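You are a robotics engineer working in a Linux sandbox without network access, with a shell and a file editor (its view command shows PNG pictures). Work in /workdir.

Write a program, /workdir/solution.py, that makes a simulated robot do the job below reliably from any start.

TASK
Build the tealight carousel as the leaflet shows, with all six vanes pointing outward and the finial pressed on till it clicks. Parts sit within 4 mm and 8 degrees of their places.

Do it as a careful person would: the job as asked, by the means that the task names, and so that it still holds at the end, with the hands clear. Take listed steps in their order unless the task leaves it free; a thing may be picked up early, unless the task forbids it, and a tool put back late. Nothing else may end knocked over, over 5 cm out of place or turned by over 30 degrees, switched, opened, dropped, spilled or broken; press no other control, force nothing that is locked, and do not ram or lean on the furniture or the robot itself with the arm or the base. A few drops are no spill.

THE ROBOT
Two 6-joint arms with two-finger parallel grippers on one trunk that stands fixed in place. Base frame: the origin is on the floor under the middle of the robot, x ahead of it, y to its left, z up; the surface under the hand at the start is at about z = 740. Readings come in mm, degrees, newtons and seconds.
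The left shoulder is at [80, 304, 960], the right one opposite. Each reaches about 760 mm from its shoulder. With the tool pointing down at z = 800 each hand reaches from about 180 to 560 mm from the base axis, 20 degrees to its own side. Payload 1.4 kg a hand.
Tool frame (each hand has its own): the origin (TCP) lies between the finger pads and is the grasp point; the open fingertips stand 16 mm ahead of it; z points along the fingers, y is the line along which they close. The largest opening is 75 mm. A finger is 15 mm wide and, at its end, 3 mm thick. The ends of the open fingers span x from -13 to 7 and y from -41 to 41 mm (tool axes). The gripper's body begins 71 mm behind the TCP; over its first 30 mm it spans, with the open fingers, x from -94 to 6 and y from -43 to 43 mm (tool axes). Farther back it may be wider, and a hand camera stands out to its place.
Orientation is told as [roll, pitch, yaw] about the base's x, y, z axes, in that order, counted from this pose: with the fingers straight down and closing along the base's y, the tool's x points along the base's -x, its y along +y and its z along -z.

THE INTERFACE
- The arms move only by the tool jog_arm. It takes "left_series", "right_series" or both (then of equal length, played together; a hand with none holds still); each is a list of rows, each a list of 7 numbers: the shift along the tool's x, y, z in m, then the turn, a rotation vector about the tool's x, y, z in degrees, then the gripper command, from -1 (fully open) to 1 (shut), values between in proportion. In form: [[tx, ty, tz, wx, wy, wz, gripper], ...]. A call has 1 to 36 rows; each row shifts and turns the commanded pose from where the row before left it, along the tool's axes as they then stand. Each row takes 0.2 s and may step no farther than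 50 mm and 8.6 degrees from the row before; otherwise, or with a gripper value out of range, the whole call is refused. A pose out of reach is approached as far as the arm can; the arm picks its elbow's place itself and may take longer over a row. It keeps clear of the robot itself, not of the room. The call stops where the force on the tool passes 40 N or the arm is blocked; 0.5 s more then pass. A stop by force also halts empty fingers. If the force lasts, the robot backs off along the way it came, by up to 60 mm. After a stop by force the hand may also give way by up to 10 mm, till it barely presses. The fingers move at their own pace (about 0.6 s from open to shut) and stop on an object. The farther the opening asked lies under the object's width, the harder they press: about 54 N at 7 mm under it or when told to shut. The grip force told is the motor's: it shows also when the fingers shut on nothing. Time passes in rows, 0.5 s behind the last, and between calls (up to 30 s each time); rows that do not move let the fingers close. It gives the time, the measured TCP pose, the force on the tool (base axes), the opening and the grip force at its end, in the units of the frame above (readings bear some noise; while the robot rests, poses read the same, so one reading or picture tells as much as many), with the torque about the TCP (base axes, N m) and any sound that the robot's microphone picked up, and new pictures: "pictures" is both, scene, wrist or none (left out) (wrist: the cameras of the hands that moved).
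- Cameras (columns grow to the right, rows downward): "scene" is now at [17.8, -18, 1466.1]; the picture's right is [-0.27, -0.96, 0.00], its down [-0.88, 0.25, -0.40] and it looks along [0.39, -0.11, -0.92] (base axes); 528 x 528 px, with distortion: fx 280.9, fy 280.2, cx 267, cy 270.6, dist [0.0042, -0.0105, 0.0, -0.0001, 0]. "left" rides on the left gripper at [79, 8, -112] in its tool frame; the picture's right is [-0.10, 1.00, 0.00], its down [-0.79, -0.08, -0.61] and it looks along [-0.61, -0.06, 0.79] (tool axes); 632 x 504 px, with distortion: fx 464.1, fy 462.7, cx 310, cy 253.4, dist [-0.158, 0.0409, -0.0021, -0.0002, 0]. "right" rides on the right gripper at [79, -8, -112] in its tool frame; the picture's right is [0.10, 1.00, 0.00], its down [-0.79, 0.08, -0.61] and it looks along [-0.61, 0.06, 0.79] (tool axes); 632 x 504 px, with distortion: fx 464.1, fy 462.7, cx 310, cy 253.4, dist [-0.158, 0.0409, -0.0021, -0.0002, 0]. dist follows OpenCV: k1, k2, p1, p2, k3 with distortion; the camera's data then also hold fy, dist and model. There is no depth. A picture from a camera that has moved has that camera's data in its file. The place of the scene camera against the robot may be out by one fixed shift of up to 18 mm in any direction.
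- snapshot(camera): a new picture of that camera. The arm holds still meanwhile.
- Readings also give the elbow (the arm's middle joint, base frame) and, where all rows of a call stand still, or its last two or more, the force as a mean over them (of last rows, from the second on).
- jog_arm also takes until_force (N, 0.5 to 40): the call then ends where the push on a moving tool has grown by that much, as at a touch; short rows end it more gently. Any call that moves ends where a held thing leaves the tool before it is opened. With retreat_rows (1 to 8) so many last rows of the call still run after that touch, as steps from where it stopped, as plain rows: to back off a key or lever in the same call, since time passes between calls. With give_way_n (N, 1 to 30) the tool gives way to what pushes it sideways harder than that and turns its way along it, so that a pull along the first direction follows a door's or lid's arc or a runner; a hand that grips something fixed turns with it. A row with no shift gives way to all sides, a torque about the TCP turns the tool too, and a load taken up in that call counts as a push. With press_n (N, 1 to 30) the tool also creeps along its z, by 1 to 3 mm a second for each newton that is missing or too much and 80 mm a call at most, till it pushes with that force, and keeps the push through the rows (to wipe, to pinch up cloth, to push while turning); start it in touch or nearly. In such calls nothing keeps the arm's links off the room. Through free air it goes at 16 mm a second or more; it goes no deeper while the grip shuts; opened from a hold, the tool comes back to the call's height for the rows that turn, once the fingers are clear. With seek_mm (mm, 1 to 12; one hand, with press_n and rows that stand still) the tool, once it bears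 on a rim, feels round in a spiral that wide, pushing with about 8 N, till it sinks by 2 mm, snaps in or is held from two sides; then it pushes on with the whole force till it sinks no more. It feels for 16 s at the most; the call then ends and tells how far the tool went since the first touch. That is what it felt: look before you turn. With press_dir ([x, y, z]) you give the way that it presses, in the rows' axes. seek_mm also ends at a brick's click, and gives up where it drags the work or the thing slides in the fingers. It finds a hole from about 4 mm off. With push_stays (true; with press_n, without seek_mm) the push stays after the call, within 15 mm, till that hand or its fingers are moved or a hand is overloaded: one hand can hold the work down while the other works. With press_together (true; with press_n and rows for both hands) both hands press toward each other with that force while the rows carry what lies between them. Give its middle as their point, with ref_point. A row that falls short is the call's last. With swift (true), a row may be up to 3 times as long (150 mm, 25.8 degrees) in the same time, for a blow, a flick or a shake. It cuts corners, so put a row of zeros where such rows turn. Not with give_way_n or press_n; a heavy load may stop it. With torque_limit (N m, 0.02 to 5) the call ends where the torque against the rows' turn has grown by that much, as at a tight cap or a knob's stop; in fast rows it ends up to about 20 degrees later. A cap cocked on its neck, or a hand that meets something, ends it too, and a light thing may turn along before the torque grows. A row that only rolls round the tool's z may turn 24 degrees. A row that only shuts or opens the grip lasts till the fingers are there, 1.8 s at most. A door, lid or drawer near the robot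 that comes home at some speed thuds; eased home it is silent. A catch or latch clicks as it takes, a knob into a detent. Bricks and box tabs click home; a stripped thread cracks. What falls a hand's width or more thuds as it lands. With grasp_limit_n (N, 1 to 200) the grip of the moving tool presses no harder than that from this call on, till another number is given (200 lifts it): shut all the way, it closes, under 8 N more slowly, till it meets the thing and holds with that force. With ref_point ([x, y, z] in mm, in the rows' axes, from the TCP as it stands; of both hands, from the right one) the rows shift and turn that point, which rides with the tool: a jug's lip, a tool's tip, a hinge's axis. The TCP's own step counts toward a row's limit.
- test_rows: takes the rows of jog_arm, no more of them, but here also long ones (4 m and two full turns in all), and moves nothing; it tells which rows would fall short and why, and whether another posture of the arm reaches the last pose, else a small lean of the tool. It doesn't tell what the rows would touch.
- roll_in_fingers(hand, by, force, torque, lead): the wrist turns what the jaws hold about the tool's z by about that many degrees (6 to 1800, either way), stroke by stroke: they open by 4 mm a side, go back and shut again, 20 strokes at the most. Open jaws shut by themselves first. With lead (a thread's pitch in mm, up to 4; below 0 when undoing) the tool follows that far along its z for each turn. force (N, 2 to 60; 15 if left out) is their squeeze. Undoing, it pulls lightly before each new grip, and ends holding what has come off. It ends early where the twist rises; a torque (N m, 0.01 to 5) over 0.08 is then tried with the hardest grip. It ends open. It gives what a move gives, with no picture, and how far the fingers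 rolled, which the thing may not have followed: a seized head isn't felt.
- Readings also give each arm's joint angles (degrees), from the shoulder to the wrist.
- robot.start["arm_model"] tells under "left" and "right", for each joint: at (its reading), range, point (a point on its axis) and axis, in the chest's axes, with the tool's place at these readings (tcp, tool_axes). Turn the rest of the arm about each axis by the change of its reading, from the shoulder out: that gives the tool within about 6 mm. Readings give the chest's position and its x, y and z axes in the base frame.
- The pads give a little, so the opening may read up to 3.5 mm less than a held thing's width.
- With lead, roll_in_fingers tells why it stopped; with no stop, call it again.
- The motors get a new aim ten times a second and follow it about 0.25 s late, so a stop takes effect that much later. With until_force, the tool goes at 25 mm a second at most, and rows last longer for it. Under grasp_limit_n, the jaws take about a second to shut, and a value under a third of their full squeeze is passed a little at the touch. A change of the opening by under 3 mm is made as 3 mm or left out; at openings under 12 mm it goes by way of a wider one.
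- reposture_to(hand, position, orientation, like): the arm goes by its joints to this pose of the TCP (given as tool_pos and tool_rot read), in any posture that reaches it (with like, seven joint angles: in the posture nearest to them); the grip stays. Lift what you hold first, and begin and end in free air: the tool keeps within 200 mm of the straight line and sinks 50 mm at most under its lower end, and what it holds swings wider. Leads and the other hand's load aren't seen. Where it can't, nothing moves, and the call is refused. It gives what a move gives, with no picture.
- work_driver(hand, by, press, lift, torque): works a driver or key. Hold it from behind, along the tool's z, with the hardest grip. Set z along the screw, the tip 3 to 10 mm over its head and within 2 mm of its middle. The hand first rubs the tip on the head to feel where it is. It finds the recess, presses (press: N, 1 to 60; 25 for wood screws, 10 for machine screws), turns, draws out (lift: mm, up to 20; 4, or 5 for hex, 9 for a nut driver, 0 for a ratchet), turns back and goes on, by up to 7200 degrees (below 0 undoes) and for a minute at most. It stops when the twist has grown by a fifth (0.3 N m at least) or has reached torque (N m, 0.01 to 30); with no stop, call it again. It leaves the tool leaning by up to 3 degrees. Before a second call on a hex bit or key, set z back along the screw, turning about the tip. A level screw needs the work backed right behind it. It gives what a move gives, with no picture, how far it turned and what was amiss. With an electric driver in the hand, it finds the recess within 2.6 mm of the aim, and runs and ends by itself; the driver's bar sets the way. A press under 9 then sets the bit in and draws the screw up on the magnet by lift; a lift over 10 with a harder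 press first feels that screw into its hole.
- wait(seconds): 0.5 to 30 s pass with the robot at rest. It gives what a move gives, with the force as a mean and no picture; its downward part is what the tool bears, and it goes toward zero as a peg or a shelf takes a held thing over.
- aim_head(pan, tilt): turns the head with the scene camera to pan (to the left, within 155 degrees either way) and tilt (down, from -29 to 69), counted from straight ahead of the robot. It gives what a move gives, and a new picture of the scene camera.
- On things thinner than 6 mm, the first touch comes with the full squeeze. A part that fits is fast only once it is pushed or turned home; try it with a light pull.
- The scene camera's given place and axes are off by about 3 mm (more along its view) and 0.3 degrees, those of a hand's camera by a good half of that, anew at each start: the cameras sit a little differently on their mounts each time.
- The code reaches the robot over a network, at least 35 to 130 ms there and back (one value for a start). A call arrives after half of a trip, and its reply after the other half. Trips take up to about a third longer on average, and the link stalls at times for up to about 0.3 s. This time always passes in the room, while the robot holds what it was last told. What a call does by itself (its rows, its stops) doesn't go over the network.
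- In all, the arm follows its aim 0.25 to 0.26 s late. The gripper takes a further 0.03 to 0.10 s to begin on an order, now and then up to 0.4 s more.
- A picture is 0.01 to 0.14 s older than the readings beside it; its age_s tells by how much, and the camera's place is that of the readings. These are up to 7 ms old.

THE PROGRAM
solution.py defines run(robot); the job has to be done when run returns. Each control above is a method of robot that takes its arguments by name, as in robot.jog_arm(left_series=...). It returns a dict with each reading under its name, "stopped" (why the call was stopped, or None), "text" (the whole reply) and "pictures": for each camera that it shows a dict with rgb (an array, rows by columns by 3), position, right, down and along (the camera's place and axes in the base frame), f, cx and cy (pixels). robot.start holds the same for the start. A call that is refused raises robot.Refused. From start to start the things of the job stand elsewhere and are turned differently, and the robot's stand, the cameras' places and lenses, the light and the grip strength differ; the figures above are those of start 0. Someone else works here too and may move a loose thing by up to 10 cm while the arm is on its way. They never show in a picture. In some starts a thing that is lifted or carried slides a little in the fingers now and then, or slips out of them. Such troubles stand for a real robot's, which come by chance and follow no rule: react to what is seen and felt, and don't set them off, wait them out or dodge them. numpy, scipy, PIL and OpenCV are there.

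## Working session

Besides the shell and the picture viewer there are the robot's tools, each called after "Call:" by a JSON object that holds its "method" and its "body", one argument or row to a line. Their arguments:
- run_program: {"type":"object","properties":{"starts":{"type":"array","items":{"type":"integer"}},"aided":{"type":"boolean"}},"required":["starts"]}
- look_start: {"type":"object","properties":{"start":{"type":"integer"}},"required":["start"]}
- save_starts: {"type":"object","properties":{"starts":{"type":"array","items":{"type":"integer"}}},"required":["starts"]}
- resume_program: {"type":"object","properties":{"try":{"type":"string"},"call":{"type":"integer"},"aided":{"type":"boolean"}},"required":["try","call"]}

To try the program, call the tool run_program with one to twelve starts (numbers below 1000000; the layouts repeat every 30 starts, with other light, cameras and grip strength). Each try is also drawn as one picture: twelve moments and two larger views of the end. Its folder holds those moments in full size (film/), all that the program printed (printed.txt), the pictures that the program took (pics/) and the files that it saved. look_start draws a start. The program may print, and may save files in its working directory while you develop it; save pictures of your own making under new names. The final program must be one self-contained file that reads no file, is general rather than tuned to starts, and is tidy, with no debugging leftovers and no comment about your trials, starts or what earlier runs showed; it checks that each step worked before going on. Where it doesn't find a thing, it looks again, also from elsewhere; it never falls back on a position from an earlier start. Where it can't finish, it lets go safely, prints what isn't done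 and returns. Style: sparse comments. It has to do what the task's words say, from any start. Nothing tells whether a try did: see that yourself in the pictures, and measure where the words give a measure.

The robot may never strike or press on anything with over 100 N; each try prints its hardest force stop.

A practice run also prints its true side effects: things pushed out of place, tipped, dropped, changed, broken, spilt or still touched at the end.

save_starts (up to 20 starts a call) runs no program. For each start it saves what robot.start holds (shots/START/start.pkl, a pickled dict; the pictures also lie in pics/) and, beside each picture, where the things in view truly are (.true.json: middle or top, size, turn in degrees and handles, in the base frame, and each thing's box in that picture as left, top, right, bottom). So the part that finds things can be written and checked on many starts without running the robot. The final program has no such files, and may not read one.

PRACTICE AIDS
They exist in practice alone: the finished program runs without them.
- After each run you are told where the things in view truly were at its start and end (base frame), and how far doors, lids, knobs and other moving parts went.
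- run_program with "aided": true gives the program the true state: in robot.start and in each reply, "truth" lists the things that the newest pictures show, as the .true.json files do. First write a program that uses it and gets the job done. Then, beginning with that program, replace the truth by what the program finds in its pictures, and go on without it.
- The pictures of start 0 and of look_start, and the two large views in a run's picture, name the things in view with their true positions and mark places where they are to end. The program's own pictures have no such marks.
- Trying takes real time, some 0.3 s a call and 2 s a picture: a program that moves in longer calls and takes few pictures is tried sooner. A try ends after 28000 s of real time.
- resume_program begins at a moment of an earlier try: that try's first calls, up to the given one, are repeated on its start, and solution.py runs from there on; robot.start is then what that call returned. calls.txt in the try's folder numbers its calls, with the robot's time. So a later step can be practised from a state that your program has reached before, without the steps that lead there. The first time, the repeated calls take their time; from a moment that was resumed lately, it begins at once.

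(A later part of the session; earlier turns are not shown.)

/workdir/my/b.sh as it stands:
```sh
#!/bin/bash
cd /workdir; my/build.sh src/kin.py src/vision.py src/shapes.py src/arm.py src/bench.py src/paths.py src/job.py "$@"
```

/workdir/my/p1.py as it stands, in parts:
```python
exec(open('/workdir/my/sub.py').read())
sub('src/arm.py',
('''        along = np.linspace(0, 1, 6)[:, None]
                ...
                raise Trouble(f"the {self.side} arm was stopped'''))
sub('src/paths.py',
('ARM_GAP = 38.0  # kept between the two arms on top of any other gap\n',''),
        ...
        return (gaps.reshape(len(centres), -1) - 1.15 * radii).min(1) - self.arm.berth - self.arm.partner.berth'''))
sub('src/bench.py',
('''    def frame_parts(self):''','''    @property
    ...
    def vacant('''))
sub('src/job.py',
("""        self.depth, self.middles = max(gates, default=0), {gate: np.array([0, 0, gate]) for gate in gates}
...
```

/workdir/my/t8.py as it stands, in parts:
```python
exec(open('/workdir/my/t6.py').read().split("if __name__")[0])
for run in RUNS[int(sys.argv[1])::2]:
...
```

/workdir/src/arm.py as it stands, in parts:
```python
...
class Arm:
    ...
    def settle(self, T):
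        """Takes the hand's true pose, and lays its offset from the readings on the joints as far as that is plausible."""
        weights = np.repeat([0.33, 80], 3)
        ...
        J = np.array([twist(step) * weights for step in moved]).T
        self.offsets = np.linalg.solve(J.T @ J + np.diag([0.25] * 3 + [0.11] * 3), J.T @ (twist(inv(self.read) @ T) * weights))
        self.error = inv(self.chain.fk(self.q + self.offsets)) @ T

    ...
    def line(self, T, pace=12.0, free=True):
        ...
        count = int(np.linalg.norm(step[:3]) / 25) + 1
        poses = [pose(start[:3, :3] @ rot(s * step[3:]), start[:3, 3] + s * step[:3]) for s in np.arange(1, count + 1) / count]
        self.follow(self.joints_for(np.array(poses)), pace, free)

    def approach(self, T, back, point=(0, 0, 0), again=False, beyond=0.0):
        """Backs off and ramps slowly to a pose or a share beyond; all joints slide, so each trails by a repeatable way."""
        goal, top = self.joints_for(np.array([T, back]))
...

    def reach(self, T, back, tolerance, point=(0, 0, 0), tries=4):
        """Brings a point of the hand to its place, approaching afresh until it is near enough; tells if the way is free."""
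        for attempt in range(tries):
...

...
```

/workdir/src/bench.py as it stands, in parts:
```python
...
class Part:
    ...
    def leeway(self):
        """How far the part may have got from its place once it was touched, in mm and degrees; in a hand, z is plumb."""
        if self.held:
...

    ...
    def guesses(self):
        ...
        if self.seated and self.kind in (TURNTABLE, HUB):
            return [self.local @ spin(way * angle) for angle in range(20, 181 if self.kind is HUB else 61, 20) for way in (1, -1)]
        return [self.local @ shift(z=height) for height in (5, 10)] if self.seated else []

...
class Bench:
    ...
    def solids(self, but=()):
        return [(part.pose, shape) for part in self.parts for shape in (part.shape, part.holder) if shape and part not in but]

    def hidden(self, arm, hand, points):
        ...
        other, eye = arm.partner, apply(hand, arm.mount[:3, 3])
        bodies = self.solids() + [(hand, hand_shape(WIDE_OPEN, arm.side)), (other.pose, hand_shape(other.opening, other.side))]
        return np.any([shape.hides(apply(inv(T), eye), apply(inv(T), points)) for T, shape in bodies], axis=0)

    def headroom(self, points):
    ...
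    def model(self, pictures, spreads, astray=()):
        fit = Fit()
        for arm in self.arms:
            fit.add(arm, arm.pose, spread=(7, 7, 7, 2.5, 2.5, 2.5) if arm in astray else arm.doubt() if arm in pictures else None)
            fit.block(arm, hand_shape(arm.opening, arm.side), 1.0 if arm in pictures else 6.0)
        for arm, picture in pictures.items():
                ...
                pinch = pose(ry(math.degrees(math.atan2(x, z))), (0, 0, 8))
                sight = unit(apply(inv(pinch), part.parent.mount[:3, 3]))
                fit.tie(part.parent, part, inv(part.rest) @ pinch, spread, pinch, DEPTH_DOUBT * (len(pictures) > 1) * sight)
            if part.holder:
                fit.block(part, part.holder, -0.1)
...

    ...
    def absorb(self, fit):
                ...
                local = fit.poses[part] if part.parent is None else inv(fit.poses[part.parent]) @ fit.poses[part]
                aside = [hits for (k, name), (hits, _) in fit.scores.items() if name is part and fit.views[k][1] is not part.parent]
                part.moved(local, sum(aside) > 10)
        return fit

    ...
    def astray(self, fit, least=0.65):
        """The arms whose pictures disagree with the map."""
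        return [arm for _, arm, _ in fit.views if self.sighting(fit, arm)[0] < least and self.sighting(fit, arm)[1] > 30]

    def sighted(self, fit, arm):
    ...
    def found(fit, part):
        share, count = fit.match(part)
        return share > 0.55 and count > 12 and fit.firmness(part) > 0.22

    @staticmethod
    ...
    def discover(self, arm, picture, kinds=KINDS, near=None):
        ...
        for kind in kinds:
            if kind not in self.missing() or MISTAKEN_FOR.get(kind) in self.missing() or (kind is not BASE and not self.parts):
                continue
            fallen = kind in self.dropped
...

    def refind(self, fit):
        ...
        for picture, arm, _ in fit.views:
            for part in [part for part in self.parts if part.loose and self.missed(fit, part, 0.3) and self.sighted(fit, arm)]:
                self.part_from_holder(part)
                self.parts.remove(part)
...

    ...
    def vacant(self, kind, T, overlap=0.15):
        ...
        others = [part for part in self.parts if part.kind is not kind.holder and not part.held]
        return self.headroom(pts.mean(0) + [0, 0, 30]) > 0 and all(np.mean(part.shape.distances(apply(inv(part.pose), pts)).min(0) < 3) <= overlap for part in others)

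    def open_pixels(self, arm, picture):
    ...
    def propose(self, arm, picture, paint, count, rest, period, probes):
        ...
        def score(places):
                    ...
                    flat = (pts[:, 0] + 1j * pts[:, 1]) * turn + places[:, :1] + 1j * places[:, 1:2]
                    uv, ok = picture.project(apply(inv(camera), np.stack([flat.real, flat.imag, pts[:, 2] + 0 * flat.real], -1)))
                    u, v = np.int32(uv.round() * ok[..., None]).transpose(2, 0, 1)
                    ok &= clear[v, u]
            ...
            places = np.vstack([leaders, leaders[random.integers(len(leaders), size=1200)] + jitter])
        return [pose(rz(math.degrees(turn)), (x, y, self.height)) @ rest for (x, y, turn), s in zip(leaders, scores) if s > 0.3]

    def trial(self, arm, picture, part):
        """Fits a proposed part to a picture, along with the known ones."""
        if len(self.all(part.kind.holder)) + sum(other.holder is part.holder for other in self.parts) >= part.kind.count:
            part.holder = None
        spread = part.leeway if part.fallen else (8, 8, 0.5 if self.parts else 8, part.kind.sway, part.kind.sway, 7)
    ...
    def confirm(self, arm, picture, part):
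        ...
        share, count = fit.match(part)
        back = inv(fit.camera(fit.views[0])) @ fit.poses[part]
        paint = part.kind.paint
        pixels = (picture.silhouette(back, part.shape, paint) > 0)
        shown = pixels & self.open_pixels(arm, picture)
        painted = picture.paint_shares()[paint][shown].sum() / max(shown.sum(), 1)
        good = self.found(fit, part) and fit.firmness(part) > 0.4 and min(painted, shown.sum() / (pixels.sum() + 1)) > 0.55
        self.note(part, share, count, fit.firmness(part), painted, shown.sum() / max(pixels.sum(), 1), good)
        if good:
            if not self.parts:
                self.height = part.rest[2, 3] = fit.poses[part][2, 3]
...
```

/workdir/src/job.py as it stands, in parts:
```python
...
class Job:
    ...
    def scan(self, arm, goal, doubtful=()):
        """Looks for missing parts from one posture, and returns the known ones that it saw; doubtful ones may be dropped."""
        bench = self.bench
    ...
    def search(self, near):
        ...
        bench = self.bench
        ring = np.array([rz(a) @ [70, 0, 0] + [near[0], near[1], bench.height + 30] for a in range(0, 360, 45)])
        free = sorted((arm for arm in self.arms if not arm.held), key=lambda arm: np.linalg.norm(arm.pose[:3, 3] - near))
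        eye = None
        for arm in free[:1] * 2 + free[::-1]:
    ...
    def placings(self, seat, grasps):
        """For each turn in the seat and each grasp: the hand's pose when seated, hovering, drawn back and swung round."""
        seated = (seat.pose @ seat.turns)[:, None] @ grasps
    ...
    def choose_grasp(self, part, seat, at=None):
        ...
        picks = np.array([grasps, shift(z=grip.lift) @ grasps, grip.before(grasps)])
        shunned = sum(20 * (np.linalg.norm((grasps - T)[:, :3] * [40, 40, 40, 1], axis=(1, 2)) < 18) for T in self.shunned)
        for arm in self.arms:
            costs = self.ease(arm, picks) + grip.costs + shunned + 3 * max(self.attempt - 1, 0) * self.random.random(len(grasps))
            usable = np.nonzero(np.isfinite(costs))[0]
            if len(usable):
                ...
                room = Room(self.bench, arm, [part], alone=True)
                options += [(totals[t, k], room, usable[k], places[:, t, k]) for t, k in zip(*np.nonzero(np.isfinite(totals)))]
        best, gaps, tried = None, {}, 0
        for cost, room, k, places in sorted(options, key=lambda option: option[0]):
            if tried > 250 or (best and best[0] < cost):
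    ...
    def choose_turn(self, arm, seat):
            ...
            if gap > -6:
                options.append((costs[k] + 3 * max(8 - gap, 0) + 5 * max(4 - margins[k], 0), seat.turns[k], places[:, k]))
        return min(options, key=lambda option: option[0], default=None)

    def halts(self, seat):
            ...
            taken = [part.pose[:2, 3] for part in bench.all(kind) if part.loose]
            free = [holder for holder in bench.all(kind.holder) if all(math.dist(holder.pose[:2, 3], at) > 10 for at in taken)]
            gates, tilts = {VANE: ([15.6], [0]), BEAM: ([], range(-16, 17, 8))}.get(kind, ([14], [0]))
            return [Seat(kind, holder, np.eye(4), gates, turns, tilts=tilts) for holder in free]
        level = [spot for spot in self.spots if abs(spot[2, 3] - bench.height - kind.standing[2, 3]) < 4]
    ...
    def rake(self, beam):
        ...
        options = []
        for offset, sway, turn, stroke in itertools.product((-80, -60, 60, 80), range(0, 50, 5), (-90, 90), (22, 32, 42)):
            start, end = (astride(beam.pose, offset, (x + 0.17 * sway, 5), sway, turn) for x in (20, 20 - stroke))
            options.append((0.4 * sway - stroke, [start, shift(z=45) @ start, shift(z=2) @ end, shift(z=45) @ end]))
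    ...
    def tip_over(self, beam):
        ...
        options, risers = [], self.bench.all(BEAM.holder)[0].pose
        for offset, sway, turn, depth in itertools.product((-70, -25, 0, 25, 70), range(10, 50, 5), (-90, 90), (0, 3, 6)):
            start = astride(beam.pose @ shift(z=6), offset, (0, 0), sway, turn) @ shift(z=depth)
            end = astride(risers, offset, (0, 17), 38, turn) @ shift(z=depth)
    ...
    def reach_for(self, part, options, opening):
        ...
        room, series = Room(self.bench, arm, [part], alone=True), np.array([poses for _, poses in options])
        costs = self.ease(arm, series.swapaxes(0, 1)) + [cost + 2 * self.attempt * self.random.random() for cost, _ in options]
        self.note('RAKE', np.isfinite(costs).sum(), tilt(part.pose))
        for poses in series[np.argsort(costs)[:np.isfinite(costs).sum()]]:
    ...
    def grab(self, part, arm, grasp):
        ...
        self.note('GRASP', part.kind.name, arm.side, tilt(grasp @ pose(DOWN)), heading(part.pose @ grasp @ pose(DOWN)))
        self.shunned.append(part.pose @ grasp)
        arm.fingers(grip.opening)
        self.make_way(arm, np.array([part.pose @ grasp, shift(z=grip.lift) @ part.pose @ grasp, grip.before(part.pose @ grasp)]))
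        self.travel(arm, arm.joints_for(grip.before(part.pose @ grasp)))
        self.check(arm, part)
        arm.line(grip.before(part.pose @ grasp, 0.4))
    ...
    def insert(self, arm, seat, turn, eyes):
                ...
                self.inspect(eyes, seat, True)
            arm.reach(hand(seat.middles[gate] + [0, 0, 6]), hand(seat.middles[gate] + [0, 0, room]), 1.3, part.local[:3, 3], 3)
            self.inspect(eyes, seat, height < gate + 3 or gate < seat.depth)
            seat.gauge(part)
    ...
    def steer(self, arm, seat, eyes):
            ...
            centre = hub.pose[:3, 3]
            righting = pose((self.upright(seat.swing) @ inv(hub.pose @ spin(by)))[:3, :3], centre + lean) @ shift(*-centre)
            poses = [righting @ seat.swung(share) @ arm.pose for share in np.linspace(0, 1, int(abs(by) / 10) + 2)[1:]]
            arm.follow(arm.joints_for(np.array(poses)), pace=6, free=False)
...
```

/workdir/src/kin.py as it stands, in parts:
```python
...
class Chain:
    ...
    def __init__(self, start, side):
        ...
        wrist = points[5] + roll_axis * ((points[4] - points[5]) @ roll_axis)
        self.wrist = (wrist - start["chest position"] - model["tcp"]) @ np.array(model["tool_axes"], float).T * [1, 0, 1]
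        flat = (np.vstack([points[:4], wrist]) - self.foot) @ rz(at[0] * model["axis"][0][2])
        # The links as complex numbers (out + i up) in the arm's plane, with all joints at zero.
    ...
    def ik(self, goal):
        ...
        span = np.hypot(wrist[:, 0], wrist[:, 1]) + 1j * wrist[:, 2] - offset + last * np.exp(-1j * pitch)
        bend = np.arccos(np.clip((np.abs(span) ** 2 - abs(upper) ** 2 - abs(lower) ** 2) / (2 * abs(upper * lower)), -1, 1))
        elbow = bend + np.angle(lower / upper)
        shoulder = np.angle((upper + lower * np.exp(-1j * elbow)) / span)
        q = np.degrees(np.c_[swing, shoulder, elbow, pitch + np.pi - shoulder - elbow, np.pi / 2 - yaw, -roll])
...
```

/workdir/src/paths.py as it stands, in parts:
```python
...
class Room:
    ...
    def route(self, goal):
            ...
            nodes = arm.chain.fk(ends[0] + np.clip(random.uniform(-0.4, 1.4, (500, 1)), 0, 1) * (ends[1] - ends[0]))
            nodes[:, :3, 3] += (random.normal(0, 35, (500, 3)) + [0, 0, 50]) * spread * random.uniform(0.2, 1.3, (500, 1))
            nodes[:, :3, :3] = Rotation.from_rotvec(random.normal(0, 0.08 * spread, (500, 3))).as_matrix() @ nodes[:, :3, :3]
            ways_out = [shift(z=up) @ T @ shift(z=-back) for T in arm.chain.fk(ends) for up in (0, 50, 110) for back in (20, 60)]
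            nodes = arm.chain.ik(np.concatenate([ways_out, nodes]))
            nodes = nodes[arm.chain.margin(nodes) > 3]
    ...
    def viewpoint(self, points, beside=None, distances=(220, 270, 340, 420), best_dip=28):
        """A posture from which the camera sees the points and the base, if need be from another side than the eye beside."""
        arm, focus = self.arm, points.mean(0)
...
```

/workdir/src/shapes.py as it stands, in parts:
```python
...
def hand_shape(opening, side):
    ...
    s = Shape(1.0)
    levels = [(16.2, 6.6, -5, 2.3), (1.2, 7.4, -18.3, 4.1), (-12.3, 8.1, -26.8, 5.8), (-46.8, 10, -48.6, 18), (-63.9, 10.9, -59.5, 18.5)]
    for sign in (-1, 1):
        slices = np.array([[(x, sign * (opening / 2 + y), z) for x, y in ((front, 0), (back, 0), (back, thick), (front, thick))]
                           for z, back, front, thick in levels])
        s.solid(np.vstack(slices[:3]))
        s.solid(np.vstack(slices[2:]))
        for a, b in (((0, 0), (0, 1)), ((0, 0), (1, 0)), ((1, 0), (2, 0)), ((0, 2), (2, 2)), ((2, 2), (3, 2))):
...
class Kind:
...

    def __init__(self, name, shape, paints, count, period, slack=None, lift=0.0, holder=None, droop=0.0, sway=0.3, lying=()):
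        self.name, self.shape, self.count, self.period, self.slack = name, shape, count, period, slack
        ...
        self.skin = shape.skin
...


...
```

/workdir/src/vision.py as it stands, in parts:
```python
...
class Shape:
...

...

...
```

```bash
cd /workdir && cat > my/tidy1.py <<'EOF'
exec(open('/workdir/my/sub.py').read())
sub('src/kin.py',
("""        self.wrist = (wrist - start["chest position"] - model["tcp"]) @ np.array(model["tool_axes"], float).T * [1, 0, 1]
""","""        tool_axes = np.array(model["tool_axes"], float)
        self.wrist = (wrist - start["chest position"] - model["tcp"]) @ tool_axes.T * [1, 0, 1]
"""),
("""        bend = np.arccos(np.clip((np.abs(span) ** 2 - abs(upper) ** 2 - abs(lower) ** 2) / (2 * abs(upper * lower)), -1, 1))
        elbow = bend + np.angle(lower / upper)
""","""        bend = (np.abs(span) ** 2 - abs(upper) ** 2 - abs(lower) ** 2) / (2 * abs(upper * lower))
        elbow = np.arccos(np.clip(bend, -1, 1)) + np.angle(lower / upper)
"""))
sub('src/vision.py',
("""        self.mark(np.c_[at[0] + r * np.cos(a), at[1] + r * np.sin(a), np.full(n, z)], np.c_[-np.sin(a), np.cos(a), 0 * a], cue)
""","""        pts = np.c_[at[0] + r * np.cos(a), at[1] + r * np.sin(a), np.full(n, z)]
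        self.mark(pts, np.c_[-np.sin(a), np.cos(a), 0 * a], cue)
"""),
("""            self.solid([(at[0] + r * math.cos(t), at[1] + r * math.sin(t), z) for r, z in ((r0, z0), (r1, z1)) for t in a], paint)
""","""            ends = (r0, z0), (r1, z1)
            self.solid([(at[0] + r * math.cos(t), at[1] + r * math.sin(t), z) for r, z in ends for t in a], paint)
"""),
("""                rows = np.c_[np.tile(at, (n, 1)), z0 + t * (z1 - z0), r0 + t * (r1 - r0), np.tile([(r1 - r0) / (z1 - z0), *cue], (n, 1))]
""","""                slopes = np.tile([(r1 - r0) / (z1 - z0), *cue], (n, 1))
                rows = np.c_[np.tile(at, (n, 1)), z0 + t * (z1 - z0), r0 + t * (r1 - r0), slopes]
"""),
("""        uv = np.stack([x * k + 2 * p1 * x * y + p2 * (r2 + 2 * x * x), y * k + 2 * p2 * x * y + p1 * (r2 + 2 * y * y)], -1)
        uv = uv * self.focal + self.centre
""","""        u = x * k + 2 * p1 * x * y + p2 * (r2 + 2 * x * x)
        v = y * k + 2 * p2 * x * y + p1 * (r2 + 2 * y * y)
        uv = np.stack([u, v], -1) * self.focal + self.centre
"""),
("""            likely = np.array([np.exp(-0.5 * (((tones - mean) / width) ** 2).sum(-1)) for mean, width in np.float32(PAINTS)])
""","""            misfits = np.array([(((tones - mean) / width) ** 2).sum(-1) for mean, width in np.float32(PAINTS)])
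            likely = np.exp(-0.5 * misfits)
"""),
("""            profile = profile + cv2.remap(self.soft, grid[..., 0], grid[..., 1], cv2.INTER_CUBIC, borderMode=cv2.BORDER_REPLICATE) / 3
""","""            strip = cv2.remap(self.soft, grid[..., 0], grid[..., 1], cv2.INTER_CUBIC, borderMode=cv2.BORDER_REPLICATE)
            profile = profile + strip / 3
"""),
("""        offset = steps[2:-2] + 0.25 * (a - c) / np.minimum(a - 2 * b + c, -1e-6) * ((b > a) & (b >= c))
        weight = np.clip((contrast - 0.012) / (contrast + 0.03), 0, 1) * ((b > a) & (b >= c) & (b > 2.2) & (np.abs(offset) <= reach))
""","""        peak = (b > a) & (b >= c)
        offset = steps[2:-2] + 0.25 * (a - c) / np.minimum(a - 2 * b + c, -1e-6) * peak
        weight = np.clip((contrast - 0.012) / (contrast + 0.03), 0, 1) * (peak & (b > 2.2) & (np.abs(offset) <= reach))
"""),
('''"""A body; with spread (mm x3, degrees x3, its own axes) it may move that far from its rest against its parent."""''',
 '''"""A body; with spread (3 mm, 3 degrees, in its own axes) it may move from its rest against its parent."""'''),
("""        for other, shape, swell in [(n, s, -0.12 if n == name else 0.3) for n, s in self.shapes.items()] + self.blockers:
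""","""        bodies = [(other, shape, -0.12 if other == name else 0.3) for other, shape in self.shapes.items()]
        for other, shape, swell in bodies + self.blockers:
"""),
("""            tries = np.vstack([best, best[random.integers(len(best), size=count)] + jitter * random.normal(size=(count, len(gain)))])
""","""            seeds = best[random.integers(len(best), size=count)]
            tries = np.vstack([best, seeds + jitter * random.normal(size=(count, len(gain)))])
"""),
("""                    votes = cv2.GaussianBlur(cv2.dilate(votes, np.ones((width + 1 | 1,) * 2, np.uint8)), (0, 0), 0.5 * width)
""","""                    votes = cv2.dilate(votes, np.ones((width + 1 | 1,) * 2, np.uint8))
                    votes = cv2.GaussianBlur(votes, (0, 0), 0.5 * width)
"""),
("""                found.append((uv + offset[:, None] * normals, normals, weight, np.clip(5 * share - 1.5, 0, 1) if reach <= 2 else 1))
""","""                say = np.clip(5 * share - 1.5, 0, 1) if reach <= 2 else 1
                found.append((uv + offset[:, None] * normals, normals, weight, say))
"""),
("""        hits, every = np.sum([np.array([np.eye(3)] * 2)] + [g for (k, n), g in self.grounds.items() if n == name], axis=0)
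""","""        grounds = [g for (k, n), g in self.grounds.items() if n == name]
        hits, every = np.sum([np.array([np.eye(3)] * 2)] + grounds, axis=0)
"""))
sub('src/shapes.py',
("""    levels = [(16.2, 6.6, -5, 2.3), (1.2, 7.4, -18.3, 4.1), (-12.3, 8.1, -26.8, 5.8), (-46.8, 10, -48.6, 18), (-63.9, 10.9, -59.5, 18.5)]
    for sign in (-1, 1):
        slices = np.array([[(x, sign * (opening / 2 + y), z) for x, y in ((front, 0), (back, 0), (back, thick), (front, thick))]
                           for z, back, front, thick in levels])
""","""    levels = [(16.2, 6.6, -5, 2.3), (1.2, 7.4, -18.3, 4.1), (-12.3, 8.1, -26.8, 5.8), (-46.8, 10, -48.6, 18),
              (-63.9, 10.9, -59.5, 18.5)]
    for sign in (-1, 1):
        slices = np.array([rectangle((front, back), sign * (opening / 2 + np.array([0, thick])), z)
                           for z, back, front, thick in levels])
"""),
("""    def __init__(self, name, shape, paints, count, period, slack=None, lift=0.0, holder=None, droop=0.0, sway=0.3, lying=()):
""","""    def __init__(self, name, shape, paints, count, period, slack=None, lift=0.0, holder=None, droop=0.0, sway=0.3,
                 lying=()):
"""),
("""        return apply(T, inside[self.shape.distances(inside)[own].min(0) < -0.5][:count]), beside[(aside > 4) & (aside < 10)][:count]
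""","""        inside = inside[self.shape.distances(inside)[own].min(0) < -0.5]
        return apply(T, inside[:count]), beside[(aside > 4) & (aside < 10)][:count]
"""),
("""VANE = Kind("vane", vane_shape(), [BEECH], 6, 360, (0.5, 0.5, 1.8, 2, 4, 3), 18, holder_kind(stand_shape()), droop=2.6, sway=0.8)
""","""VANE = Kind("vane", vane_shape(), [BEECH], 6, 360, (0.5, 0.5, 1.8, 2, 4, 3), 18, holder_kind(stand_shape()), droop=2.6,
            sway=0.8)
"""))
sub('src/arm.py',
('''"""Takes the hand's true pose, and lays its offset from the readings on the joints as far as that is plausible."""''',
 '''"""Takes the hand's true pose, and lays its offset from the readings on the joints as far as is plausible."""'''),
("""        self.offsets = np.linalg.solve(J.T @ J + np.diag([0.25] * 3 + [0.11] * 3), J.T @ (twist(inv(self.read) @ T) * weights))
""","""        miss = twist(inv(self.read) @ T) * weights
        self.offsets = np.linalg.solve(J.T @ J + np.diag([0.25] * 3 + [0.11] * 3), J.T @ miss)
"""),
("""        poses = [pose(start[:3, :3] @ rot(s * step[3:]), start[:3, 3] + s * step[:3]) for s in np.arange(1, count + 1) / count]
""","""        shares = np.arange(1, count + 1) / count
        poses = [pose(start[:3, :3] @ rot(s * step[3:]), start[:3, 3] + s * step[:3]) for s in shares]
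"""),
('''"""Backs off and ramps slowly to a pose or a share beyond; all joints slide, so each trails by a repeatable way."""''',
 '''"""Backs off and ramps slowly to a pose, or a share beyond; as all joints slide, they trail repeatably."""'''),
('''"""Brings a point of the hand to its place, approaching afresh until it is near enough; tells if the way is free."""''',
 '''"""Approaches afresh until a point of the hand is near enough to its place; tells if the way is free."""'''))
sub('src/bench.py',
('''"""How far the part may have got from its place once it was touched, in mm and degrees; in a hand, z is plumb."""''',
 '''"""How far a touched part may have got from its place, in mm and degrees; in a hand, z is plumb."""'''),
("""            return [self.local @ spin(way * angle) for angle in range(20, 181 if self.kind is HUB else 61, 20) for way in (1, -1)]
""","""            angles = range(20, 181 if self.kind is HUB else 61, 20)
            return [self.local @ spin(way * angle) for angle in angles for way in (1, -1)]
"""),
("""        return [(part.pose, shape) for part in self.parts for shape in (part.shape, part.holder) if shape and part not in but]
""","""        parts = [part for part in self.parts if part not in but]
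        return [(part.pose, shape) for part in parts for shape in (part.shape, part.holder) if shape]
"""),
("""        bodies = self.solids() + [(hand, hand_shape(WIDE_OPEN, arm.side)), (other.pose, hand_shape(other.opening, other.side))]
        return np.any([shape.hides(apply(inv(T), eye), apply(inv(T), points)) for T, shape in bodies], axis=0)
""","""        hands = [(hand, hand_shape(WIDE_OPEN, arm.side)), (other.pose, hand_shape(other.opening, other.side))]
        bodies = self.solids() + hands
        return np.any([shape.hides(apply(inv(T), eye), apply(inv(T), points)) for T, shape in bodies], axis=0)
"""),
("""            fit.add(arm, arm.pose, spread=(7, 7, 7, 2.5, 2.5, 2.5) if arm in astray else arm.doubt() if arm in pictures else None)
""","""            doubt = (7, 7, 7, 2.5, 2.5, 2.5) if arm in astray else arm.doubt()
            fit.add(arm, arm.pose, spread=doubt if arm in pictures else None)
"""),
("""                sight = unit(apply(inv(pinch), part.parent.mount[:3, 3]))
                fit.tie(part.parent, part, inv(part.rest) @ pinch, spread, pinch, DEPTH_DOUBT * (len(pictures) > 1) * sight)
""","""                slide = DEPTH_DOUBT * (len(pictures) > 1) * unit(apply(inv(pinch), part.parent.mount[:3, 3]))
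                fit.tie(part.parent, part, inv(part.rest) @ pinch, spread, pinch, slide)
"""),
("""        for arm in self.arms:
            if arm.held and (self.missed(fit, arm.held, 0.6 if len(pictures) > 1 else 0.72) or arm in self.astray(fit, 0.5)):
""","""        least = 0.6 if len(pictures) > 1 else 0.72
        for arm in self.arms:
            if arm.held and (self.missed(fit, arm.held, least) or arm in self.astray(fit, 0.5)):
"""),
("""                aside = [hits for (k, name), (hits, _) in fit.scores.items() if name is part and fit.views[k][1] is not part.parent]
""","""                aside = [hits for (k, name), (hits, _) in fit.scores.items()
                         if name is part and fit.views[k][1] is not part.parent]
"""),
("""        return [arm for _, arm, _ in fit.views if self.sighting(fit, arm)[0] < least and self.sighting(fit, arm)[1] > 30]
""","""        sightings = {arm: self.sighting(fit, arm) for _, arm, _ in fit.views}
        return [arm for arm, (share, count) in sightings.items() if share < least and count > 30]
"""),
("""            if kind not in self.missing() or MISTAKEN_FOR.get(kind) in self.missing() or (kind is not BASE and not self.parts):
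""","""            missing = self.missing()
            if kind not in missing or MISTAKEN_FOR.get(kind) in missing or (kind is not BASE and not self.parts):
"""),
("""            for part in [part for part in self.parts if part.loose and self.missed(fit, part, 0.3) and self.sighted(fit, arm)]:
""","""            missed = [part for part in self.parts if part.loose and self.missed(fit, part, 0.3)]
            for part in missed if self.sighted(fit, arm) else []:
"""),
("""        return self.headroom(pts.mean(0) + [0, 0, 30]) > 0 and all(np.mean(part.shape.distances(apply(inv(part.pose), pts)).min(0) < 3) <= overlap for part in others)
""","""        shares = (np.mean(part.shape.distances(apply(inv(part.pose), pts)).min(0) < 3) for part in others)
        return self.headroom(pts.mean(0) + [0, 0, 30]) > 0 and all(share <= overlap for share in shares)
"""),
("""                    uv, ok = picture.project(apply(inv(camera), np.stack([flat.real, flat.imag, pts[:, 2] + 0 * flat.real], -1)))
""","""                    placed = np.stack([flat.real, flat.imag, pts[:, 2] + 0 * flat.real], -1)
                    uv, ok = picture.project(apply(inv(camera), placed))
"""),
("""        return [pose(rz(math.degrees(turn)), (x, y, self.height)) @ rest for (x, y, turn), s in zip(leaders, scores) if s > 0.3]
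""","""        return [pose(rz(math.degrees(turn)), (x, y, self.height)) @ rest for x, y, turn in leaders[scores > 0.3]]
"""),
("""        if len(self.all(part.kind.holder)) + sum(other.holder is part.holder for other in self.parts) >= part.kind.count:
""","""        holders = len(self.all(part.kind.holder)) + sum(other.holder is part.holder for other in self.parts)
        if holders >= part.kind.count:
"""),
("""        good = self.found(fit, part) and fit.firmness(part) > 0.4 and min(painted, shown.sum() / (pixels.sum() + 1)) > 0.55
        self.note(part, share, count, fit.firmness(part), painted, shown.sum() / max(pixels.sum(), 1), good)
        if good:
""","""        unhidden = shown.sum() / (pixels.sum() + 1)
        self.note(part, *fit.match(part), fit.firmness(part), painted, unhidden)
        if self.found(fit, part) and fit.firmness(part) > 0.4 and min(painted, unhidden) > 0.55:
"""),
("""        share, count = fit.match(part)
        back = inv(fit.camera(fit.views[0])) @ fit.poses[part]
""","""        back = inv(fit.camera(fit.views[0])) @ fit.poses[part]
"""),
("pixels = (picture.silhouette(back, part.shape, paint) > 0)","pixels = picture.silhouette(back, part.shape, paint) > 0"))
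sub('src/paths.py',
("""            nodes[:, :3, 3] += (random.normal(0, 35, (500, 3)) + [0, 0, 50]) * spread * random.uniform(0.2, 1.3, (500, 1))
            nodes[:, :3, :3] = Rotation.from_rotvec(random.normal(0, 0.08 * spread, (500, 3))).as_matrix() @ nodes[:, :3, :3]
            ways_out = [shift(z=up) @ T @ shift(z=-back) for T in arm.chain.fk(ends) for up in (0, 50, 110) for back in (20, 60)]
""","""            shifts = (random.normal(0, 35, (500, 3)) + [0, 0, 50]) * spread * random.uniform(0.2, 1.3, (500, 1))
            turns = Rotation.from_rotvec(random.normal(0, 0.08 * spread, (500, 3))).as_matrix()
            nodes[:, :3, 3] += shifts
            nodes[:, :3, :3] = turns @ nodes[:, :3, :3]
            ways_out = [shift(z=up) @ T @ shift(z=-back)
                        for T in arm.chain.fk(ends) for up in (0, 50, 110) for back in (20, 60)]
"""),
('''"""A posture from which the camera sees the points and the base, if need be from another side than the eye beside."""''',
 '''"""A posture from which the camera sees the points and the base, from another side than an eye beside it."""'''))
sub('src/job.py',
('''"""Looks for missing parts from one posture, and returns the known ones that it saw; doubtful ones may be dropped."""''',
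 '''"""Looks for missing parts from one posture, drops doubtful ones that aren't there, and returns those seen."""'''),
("""        ring = np.array([rz(a) @ [70, 0, 0] + [near[0], near[1], bench.height + 30] for a in range(0, 360, 45)])
        free = sorted((arm for arm in self.arms if not arm.held), key=lambda arm: np.linalg.norm(arm.pose[:3, 3] - near))
""","""        ring = np.array([rz(a) @ [70, 0, 0] + [near[0], near[1], bench.height + 30] for a in range(0, 360, 45)])
        free = sorted((arm for arm in self.arms if not arm.held), key=lambda arm: math.dist(arm.pose[:3, 3], near))
"""),
('''"""For each turn in the seat and each grasp: the hand's pose when seated, hovering, drawn back and swung round."""''',
 '''"""For each turn in the seat and each grasp: the hand's pose when seated, hovering, drawn back and swung."""'''),
("""        shunned = sum(20 * (np.linalg.norm((grasps - T)[:, :3] * [40, 40, 40, 1], axis=(1, 2)) < 18) for T in self.shunned)
        for arm in self.arms:
            costs = self.ease(arm, picks) + grip.costs + shunned + 3 * max(self.attempt - 1, 0) * self.random.random(len(grasps))
""","""        shunned = sum(np.linalg.norm((grasps - T)[:, :3] * [40, 40, 40, 1], axis=(1, 2)) < 18 for T in self.shunned)
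        for arm in self.arms:
            whim = 3 * max(self.attempt - 1, 0) * self.random.random(len(grasps))
            costs = self.ease(arm, picks) + grip.costs + 20 * shunned + whim
"""),
("""                options += [(totals[t, k], room, usable[k], places[:, t, k]) for t, k in zip(*np.nonzero(np.isfinite(totals)))]
""","""                options += [(totals[t, k], room, usable[k], places[:, t, k])
                            for t, k in np.argwhere(np.isfinite(totals))]
"""),
("""                options.append((costs[k] + 3 * max(8 - gap, 0) + 5 * max(4 - margins[k], 0), seat.turns[k], places[:, k]))
""","""                cost = costs[k] + 3 * max(8 - gap, 0) + 5 * max(4 - margins[k], 0)
                options.append((cost, seat.turns[k], places[:, k]))
"""),
("""            free = [holder for holder in bench.all(kind.holder) if all(math.dist(holder.pose[:2, 3], at) > 10 for at in taken)]
""","""            free = [holder for holder in bench.all(kind.holder)
                    if all(math.dist(holder.pose[:2, 3], at) > 10 for at in taken)]
"""),
("""        for offset, sway, turn, stroke in itertools.product((-80, -60, 60, 80), range(0, 50, 5), (-90, 90), (22, 32, 42)):
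""","""        ways = itertools.product((-80, -60, 60, 80), range(0, 50, 5), (-90, 90), (22, 32, 42))
        for offset, sway, turn, stroke in ways:
"""),
("""        for offset, sway, turn, depth in itertools.product((-70, -25, 0, 25, 70), range(10, 50, 5), (-90, 90), (0, 3, 6)):
""","""        ways = itertools.product((-70, -25, 0, 25, 70), range(10, 50, 5), (-90, 90), (0, 3, 6))
        for offset, sway, turn, depth in ways:
"""),
("""        costs = self.ease(arm, series.swapaxes(0, 1)) + [cost + 2 * self.attempt * self.random.random() for cost, _ in options]
""","""        costs = [cost + 2 * self.attempt * self.random.random() for cost, _ in options]
        costs = self.ease(arm, series.swapaxes(0, 1)) + costs
"""),
("""        self.shunned.append(part.pose @ grasp)
        arm.fingers(grip.opening)
        self.make_way(arm, np.array([part.pose @ grasp, shift(z=grip.lift) @ part.pose @ grasp, grip.before(part.pose @ grasp)]))
        self.travel(arm, arm.joints_for(grip.before(part.pose @ grasp)))
""","""        planned = part.pose @ grasp
        self.shunned.append(planned)
        arm.fingers(grip.opening)
        self.make_way(arm, np.array([planned, shift(z=grip.lift) @ planned, grip.before(planned)]))
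        self.travel(arm, arm.joints_for(grip.before(planned)))
"""),
("""            arm.reach(hand(seat.middles[gate] + [0, 0, 6]), hand(seat.middles[gate] + [0, 0, room]), 1.3, part.local[:3, 3], 3)
""","""            poised, back = (hand(seat.middles[gate] + [0, 0, above]) for above in (6, room))
            arm.reach(poised, back, 1.3, part.local[:3, 3], 3)
"""),
("""            righting = pose((self.upright(seat.swing) @ inv(hub.pose @ spin(by)))[:3, :3], centre + lean) @ shift(*-centre)
""","""            tilting = (self.upright(seat.swing) @ inv(hub.pose @ spin(by)))[:3, :3]
            righting = pose(tilting, centre + lean) @ shift(*-centre)
"""))
EOF
python3 my/tidy1.py && python3 my/final.py && awk 'length>120 {print NR": "length": "$0}' solution.py
```

```text
2324 lines; longest 120 ; used once: ['run']
```

```bash
cd /workdir && cat my/b.sh; sed -n 1,60p my/dev.py; ls runs | tail -10; ls runs/046_start121 | head -20; ls shots | head -50 | tr '\n' ' '
```

```text
#!/bin/bash
cd /workdir; my/build.sh src/kin.py src/vision.py src/shapes.py src/arm.py src/bench.py src/paths.py src/job.py "$@"
import sys,pickle,json,glob,os,time
W='/workdir/'
for f in ['kin','vision','shapes','arm','bench','paths','job']:
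    if os.path.exists(W+f'src/{f}.py'): exec(open(W+f'src/{f}.py').read())
np.set_printoptions(precision=2,suppress=True,linewidth=200)
def loadpic(path):
    d=json.load(open(path[:-4]+'.json')); d['rgb']=cv2.imread(path)[:,:,::-1].copy(); return Picture(d)
def overlay(fit,view,scale=2,crop=None,flip=False,gain=1.0,names=None):
    pic=view[0]
    im=np.clip(pic.rgb[:,:,::-1].astype(float)*gain,0,255).astype(np.uint8)
    if crop is None: crop=(0,0,pic.width,pic.height)
    x0,y0,x1,y1=[int(c) for c in crop]; x0=max(x0,0); y0=max(y0,0)
    im=cv2.resize(im[y0:y1,x0:x1],None,fx=scale,fy=scale,interpolation=cv2.INTER_CUBIC)
    for n in (fit.shapes if names is None else names):
        p=fit.samples(view,n)
        if not len(p): continue
        uv,nr,_=fit.imaged(view,n,p); off,w=pic.find_edges(uv,nr,p[:,6:],1.5)
        for (u,v),o,ww in zip(uv,off,w):
            col=(0,255,0) if abs(o)<0.8 and ww>0.25 else (255,0,255)
            cv2.circle(im,(int(((u-x0+0.5)*scale-0.5)*16),int(((v-y0+0.5)*scale-0.5)*16)),12 if scale>1.5 else 6,col,-1,cv2.LINE_AA,4)
    return im[::-1,::-1].copy() if flip else im
def tile(ims,cols):
    h=max(i.shape[0] for i in ims); w=max(i.shape[1] for i in ims)
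    S=np.zeros((h*((len(ims)+cols-1)//cols),w*cols,3),np.uint8)
    for k,i in enumerate(ims): S[k//cols*h:k//cols*h+i.shape[0],k%cols*w:k%cols*w+i.shape[1]]=i
    return S
def crop(path,box,scale,gain=1,flip=True):
    im=cv2.imread(path)[box[1]:box[3],box[0]:box[2]]
    im=np.clip(255*(im/255.)**(1/gain),0,255).astype(np.uint8)
    im=cv2.resize(im,None,fx=scale,fy=scale,interpolation=cv2.INTER_CUBIC)
    return im[::-1,::-1].copy() if flip else im
def fit_dims(make,dims,fits,name_pred,keys=None,rounds=4,reach=2.5,verbose=True):
    """joint fit of shape dimensions; fits: list of Fit; bodies whose name passes name_pred use make(dims)"""
    dims=dict(dims); keys=keys or list(dims)
    for rnd in range(rounds):
        base=make(dims); vars_=[make({**dims,k:dims[k]+0.02}) for k in keys]
        HH=np.eye(len(keys))*0.05; gg=np.zeros(len(keys))
        for f in fits:
            for n in f.shapes:
                if name_pred(n): f.shapes[n]=base
            f.solve((reach,reach))
            idx=f.indexed(); m=6*len(idx); H=np.zeros((m+len(keys),)*2); g=np.zeros(m+len(keys))
            for v in f.views:
                for n in f.shapes:
                    mk=f.samples(v,n); pts,tans=mk[:,:3],mk[:,3:6]
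                    if len(pts)<4: continue
                    uv,nr,_=f.imaged(v,n,mk); off,w=v[0].find_edges(uv,nr,mk[:,6:],reach)
                    miss,J,_=f.edge_rows(v,n,mk,uv+off[:,None]*nr,nr,idx)
                    D=np.zeros((len(pts),len(keys)))
                    if name_pred(n):
                        eye=apply(inv(f.poses[n]),f.camera(v)[:3,3])
                        from scipy.spatial import cKDTree
                        for j,s in enumerate(vars_):
                            E_=s.edges(eye); P,T_=E_[:,:3],E_[:,3:6]
                            _,i=cKDTree(np.c_[P,3*T_]).query(np.c_[pts,3*tans])
                            dd=P[i]-pts; tu=tans/np.linalg.norm(tans,axis=1)[:,None]; dd-=tu*(dd*tu).sum(1)[:,None]
                            dd[np.linalg.norm(dd,axis=1)>0.05]=0
                            D[:,j]=((f.imaged(v,n,np.c_[pts+dd,tans])[0]-uv)*nr).sum(1)/0.02
                    J=np.c_[J,D]; w=w/(1+(miss/(0.35*reach))**2)**2
                    H+=J.T@(J*w[:,None]); g+=J.T@(miss*w)
045_start57
045_start65
046_start0
046_start120
046_start121
046_start122
046_start123
046_start57
046_start79
046_start94
calls.txt
film
film.png
look_10.pkl
look_100.pkl
look_105.pkl
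look_107.pkl
look_110.pkl
look_114.pkl
look_118.pkl
look_12.pkl
look_121.pkl
look_124.pkl
look_128.pkl
look_132.pkl
look_134.pkl
look_138.pkl
look_14.pkl
look_141.pkl
look_145.pkl
0 1 10 11 12 13 14 15 16 17 18 19 2 20 21 22 23 24 25 26 27 28 29 3 4 5 6 7 8 9 
```

```bash
cd /workdir && cat my/harness.py my/stop.py my/full.py
```

```text
import pickle, os, time, sys
np.set_printoptions(precision=2, suppress=True, linewidth=200)
cv2.setNumThreads(1)
OUT = open('out.txt', 'w', buffering=1)
def log(*a):
    print(*[np.round(x, 2) if isinstance(x, (float, np.floating)) else x for x in a], file=OUT)
class Counted:
    def __init__(self, robot, n=0):
        self._r, self.n, self.start, self.truth, self.t = robot, n, robot.start, None, 0
        self.Refused = robot.Refused
    def __getattr__(self, name):
        f = getattr(self._r, name)
        def call(**k):
            r = f(**k); self.n += 1
            if r.get('truth'): self.truth = {**(self.truth or {}), **{t['name']: t for t in r['truth']}}; self.fresh = [t['name'] for t in r['truth']]
            if r.get('stopped'): log('  STOPPED', self.n, r['stopped'])
            if name != 'snapshot':
                self.t = r.get('time', self.t)
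                extra = [l for l in r['text'].split('\n') if not l.startswith(('time:', 'left_', 'right_', 'chest ', 'head pan')) and l.strip() and 'joints allow' not in l]
                if extra: log('  text', self.n, ' | '.join(extra)[:400])
            return r
        return call
def deg6(t): return t * [1, 1, 1, 57.3, 57.3, 57.3]
def overlay(fit, view):
    pic = view[0]; im = cv2.resize(pic.rgb[:, :, ::-1], None, fx=1.5, fy=1.5, interpolation=cv2.INTER_CUBIC)
    for n in fit.shapes:
        p = fit.samples(view, n)
        if not len(p): continue
        uv, nr, _ = fit.imaged(view, n, p); off, w = pic.find_edges(uv, nr, p[:, 6:], 1.5)
        for (u, v), o, ww in zip(uv, off, w):
            cv2.circle(im, (int(((u + 0.5) * 1.5 - 0.5) * 16), int(((v + 0.5) * 1.5 - 0.5) * 16)), 8, (0, 255, 0) if abs(o) < 0.8 and ww > 0.25 else (255, 0, 255), -1, cv2.LINE_AA, 4)
    return im[::-1, ::-1]
STATE = {}
ALL = KINDS + [TURNTABLE.holder, POST.holder, VANE.holder, BEAM.holder]
def state_of(job):
    b = job.bench; names = {k: i for i, k in enumerate(ALL)}
    ref = lambda p: None if p is None else p.side if isinstance(p, Arm) else b.parts.index(p)
    arms = [{**{k: v for k, v in vars(a).items() if k not in ('robot', 'chain', 'held', 'reply', 'partner')}, 'chain': vars(a.chain), 'held': ref(a.held)} for a in job.arms]
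    parts = [{**{k: v for k, v in vars(p).items() if k not in ('shape',)}, 'kind': names[p.kind], 'holder': p.holder is not None, 'parent': ref(p.parent)} for p in b.parts]
    fixtures = []
    return dict(arms=arms, parts=parts, fixtures=fixtures, bench={k: [names[x] for x in v] if k == 'dropped' else v for k, v in vars(b).items() if k not in ('arms', 'parts', 'fixtures')}, n=getattr(job.robot, 'n', 0), spots=job.spots)
def job_from(st, robot=None):
    job = Job.__new__(Job); job.robot = robot; job.arms = []; job.spots = st.get('spots', []); job.doubted = None; job.unseen = []; job.shunned = []; job.attempt = job.offers = 0; job.random = np.random.default_rng(0)
    for d in st['arms']:
        a = Arm.__new__(Arm); a.way = np.ones(6); a.berth = 19.0; a.offsets = np.zeros(6); vars(a).update(d); a.chain = Chain.__new__(Chain); vars(a.chain).update(d['chain']); a.robot = robot; job.arms.append(a)
    job.arms[0].partner, job.arms[1].partner = job.arms[::-1]
    b = job.bench = Bench(job.arms); vars(b).update(st['bench']); b.dropped = {ALL[k] for k in st['bench'].get('dropped', ())}; b.axes = st['bench'].get('frame', b.axes) if 'axes' not in st['bench'] else b.axes
    job.spots = [s if np.ndim(s) == 2 else shift(*s, b.height) for s in job.spots]
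    b.parts = [Part.__new__(Part) for _ in st['parts']]
    deref = lambda r: None if r is None else job.arms[r == 'right'] if isinstance(r, str) else b.parts[r]
    for p, d in zip(b.parts, st['parts']):
        vars(p).update({'fallen': False, 'home': d['rest'][:3, 3], **d}); p.kind = ALL[d['kind']]; p.shape = p.kind.shape; p.holder = p.kind.holder.shape if d['holder'] else None; p.parent = deref(d['parent'])
    for a in job.arms: a.held = deref(a.held)
    b.parts += [Part(KINDS[i].holder, shift(*T[:3, 3]) @ spin(heading(T))) for T, i in st['fixtures']]
    return job
def checkpoint(job, tag=''):
    pickle.dump(state_of(job), open(f'state_{job.robot.n}.pkl', 'wb'))
def resumed(robot, run, n):
    return job_from(pickle.load(open(f'/workdir/runs/{run}/state_{n}.pkl', 'rb')), Counted(robot, n))
_look = Bench.look
def traced_look(self, arms, unsure=(), focus=(), pictures=None, **k):
    job = STATE['job']; t0 = time.process_time()
    pictures = pictures or {arm: arm.picture() for arm in arms}
    before = {a: a.pose for a in arms}; held = {a.held: a.held.local for a in self.arms if a.held}
    st = state_of(job); st['unsure'] = [self.parts.index(p) for p in unsure]
    st['focus'] = [self.parts.index(p) for p in focus]
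    st['pictures'] = {a.side: {**{k: v for k, v in vars(p).items() if k not in ('soft', 'gradients', 'paints', 'rgb')}, 'png': cv2.imencode('.png', p.rgb)[1]} for a, p in pictures.items()}
    n = job.robot.n
    if STATE.get('keep', True): pickle.dump(st, open(f'look_{n}.pkl', 'wb'))
    fit = _look(self, arms, unsure, focus, pictures, **k)
    text = ''
    for i, (_, a, _) in enumerate(fit.views):
        h, c = np.sum([(0, 0)] + [s for (j, p), s in fit.scores.items() if j == i and not p.held], axis=0)
        d = deg6(twist(inv(before[a]) @ a.pose)); text += f' {a.side[0]} {h}/{c} d={np.linalg.norm(d[:3]):.1f}mm,{np.linalg.norm(d[3:]):.1f}°'
    for p, l in held.items(): text += f' held {fit.match(p)[0]:.2f}/{fit.match(p)[1]} {deg6(twist(l @ inv(p.local))).round(1)}'
    bad = [f'{p.kind.name}{self.parts.index(p)}:{fit.match(p)[0]:.2f}/{fit.match(p)[1]}' for p in self.parts if fit.match(p)[1] > 25 and fit.match(p)[0] < 0.6]
    log(f'  look {n}{text}', *bad, f'{time.process_time() - t0:.1f}s')
    return fit
Bench.look = traced_look
Arm.note = lambda self, *a: log('     ', *a)
def job_note(self, *a):
    if a[0] == 'STEP':
        STATE['step'] = a[1]; log(*a, self.robot.n, f'cpu {time.process_time():.0f}')
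        if a[1] == globals().get('STOP_AT'): raise KeyboardInterrupt
        return
    log('' if a[0] in ('GRASP', 'END', 'TROUBLE', 'STEER', 'AGAIN', 'VERIFY', 'RAKE') else '   ', *a, f'[{self.robot.n} t={self.robot.t:.0f}]' if a[0] in ('GRASP', 'END', 'TROUBLE') else '')
    if a[0] in ('END', 'TROUBLE'): checkpoint(self)
    if a[0] in ('TROUBLE', 'AGAIN', 'VERIFY', 'RAKE'): print(a[0], self.robot.n, *a[1:])
Job.note = job_note
Bench.note = lambda self, p, *a: log('      found' if a[-1] else '      reject', p.kind.name, p.pose[:2, 3].round(0), np.round(a[:-1], 2)) if a[-1] or a[0] > 0.55 else None
def truth_map(job, truth):
    t = [t for t in truth if t['name'] == 'carousel base'][0]
    M = pose(rz(wrap(t['yaw'] + 90, 180)), t['centre'][:2] + [749]); b = job.bench; b.height = 749.0
    L = [(BASE, 0, 0, 0)] + [(TEALIGHT, x, y, 0) for x in (-140, -68) for y in (165, 237)] + [(POST, -135, y, 0) for y in (310, 370)]
    L += [(TURNTABLE, 20, 330, 0), (HUB, 50, 195, 40), (FINIAL, 120, 270, 0), (BEAM, 125, -260, 0)] + [(VANE, x, y, 0) for x in (-150, -25) for y in (-180, -260, -340)]
    b.parts = [Part(k, M @ shift(x, y) @ spin(a) @ k.standing) for k, x, y, a in L]; b.measure_area()
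def aided_start(robot):
    job = STATE['job'] = Job(Counted(robot))
    s = int(os.getcwd().split('start')[-1]) % 30
    import json, glob
    truth_map(job, [t for f in glob.glob(f'/workdir/shots/{s}/pics/*.true.json') for t in json.load(open(f))['things']])
    for a, y in zip(job.arms, (-35, 0)):
        a.follow([a.joints_for(pointing(y, 0, np.r_[(a.chain.foot + rz(y) @ [235, 0, 0])[:2], 1010]))]); job.bench.look([a])
    return job
def offset_of(part, seat):
    T = inv(seat.pose) @ part.pose
    return f'off {T[:3, 3].round(2)} tilt {(T[:2, 2] * 57.3).round(2)} yaw {heading(T):.1f}'
def at_look(robot, run, n):
    job = STATE['job'] = job_from(pickle.load(open(f'/workdir/runs/{run}/look_{n}.pkl', 'rb')), Counted(robot, n))
    return job

def truly(robot, names=('top beam', 'spoked hub', 'tree turntable')):
    T = getattr(robot, 'truth', None) or {}
    return ' '.join(f"{n.split()[-1][:4]} {np.array(T[n]['centre'][:2])} {T[n]['yaw']}" for n in names if n in T and n in robot.fresh)
STOP_AT = None
RESUME = {}
def run(robot):
    t0 = time.time(); s = int(os.getcwd().split('start')[-1].split('_')[0])
    if s in RESUME: job = STATE['job'] = resumed(robot, *RESUME[s])
    else: job = STATE['job'] = Job(Counted(robot))
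    try: job.build()
    except KeyboardInterrupt: pass
    except Trouble as t:
        print('FAILED', STATE.get('step'), t); log('FAILED', STATE.get('step'), t)
    job.finish()
    print('undone', job.undone(), job.robot.n, f't {job.robot.t:.0f} real {time.time() - t0:.0f} cpu {time.process_time():.0f}')
```

```bash
cd /workdir && cat > my/equiv.py <<'EOF'
import sys,pickle,glob,os,time,numpy as np
def world(d):
    g={'__name__':'w'}
    for f in ['kin','vision','shapes','arm','bench','paths','job']:
        exec(open(f'/workdir/{d}/{f}.py').read(),g)
    h=open('/workdir/my/harness.py').read()
    exec(h[h.index('STATE = {}'):h.index('def checkpoint')],g)
    return g
A,B=world(sys.argv[1]),world(sys.argv[2])
import cv2
for o in (0,30,75):
    a,b=A['hand_shape'](o,'left'),B['hand_shape'](o,'left'); assert np.allclose(a.marks,b.marks)
for ka,kb in zip(A['KINDS'],B['KINDS']):
    assert np.allclose(ka.shape.marks,kb.shape.marks) and np.allclose(ka.shape.flanks,kb.shape.flanks) and np.allclose(ka.skin,kb.skin)
    for ra,rb in zip(ka.rests,kb.rests):
        for p in ra[2]: assert all(np.allclose(x,y) for x,y in zip(ra[2][p],rb[2][p]))
files=sorted(glob.glob('/workdir/runs/046_start121/look_*.pkl'),key=lambda f:int(f.split('_')[-1][:-4]))
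for f in files[:4]+files[10::25]:
    out=[]
    for g in (A,B):
        st=pickle.load(open(f,'rb')); job=g['job_from'](st); b=job.bench
        pics={}
        for side,d in st['pictures'].items():
            p=g['Picture'].__new__(g['Picture']); vars(p).update(d); p.rgb=cv2.imdecode(d['png'],1); p.soft=cv2.GaussianBlur(p.rgb.astype(np.float32),(0,0),0.7); p.gradients=p.paints=None
            pics[job.arms[side=='right']]=p
        fit=b.look(list(pics),[b.parts[i] for i in st['unsure']],[b.parts[i] for i in st['focus']],pics)
        arm=list(pics)[0]
        if b.missing(): b.discover(arm,pics[arm])
        else: b.refind(fit)
        res=[p.pose for p in b.parts]+[a.pose for a in job.arms]
        if not b.missing():
            r=g['Room'](b,arm).route(job.station(arm,-25)); res+=[] if r is None else [np.array(r)]
            loose=[p for p in b.all(g['TEALIGHT']) if p.loose]
            if loose: c=job.choose_grasp(loose[0],g['Seat'](g['TEALIGHT'],b.base,g['shift'](66,56,22),[6.2])); res+=[np.array(c[0]),c[2]] if c else []
        out.append(res)
    print(os.path.basename(f),len(out[0]),len(out[1]),max(np.abs(x-y).max() for x,y in zip(*out)))
EOF
time python3 my/equiv.py old/src046 src
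```

```text
look_2.pkl 12 12 0.0
look_4.pkl 18 18 0.0
look_6.pkl 18 18 0.0
look_8.pkl 18 18 0.0
look_22.pkl 22 22 0.0
look_100.pkl 22 22 0.0
look_186.pkl 21 21 0.0
look_272.pkl 24 24 0.0
look_364.pkl 26 26 0.0
look_449.pkl 27 27 0.0
look_534.pkl 29 29 0.0
look_616.pkl 30 30 0.0
real	0m48.551s
user	1m8.351s
sys	0m1.750s
```

```bash
cd /workdir && python3 my/final.py && cp solution.py old/final1.py && cp -r src old/src047 && grep -n "dev\|print\|open(" solution.py
```

```text
2324 lines; longest 120 ; used once: ['run']
2320:        print("Stopped:", error)
2323:    print("Not done: " + "; ".join(undone) if undone else "The carousel is built.")
```

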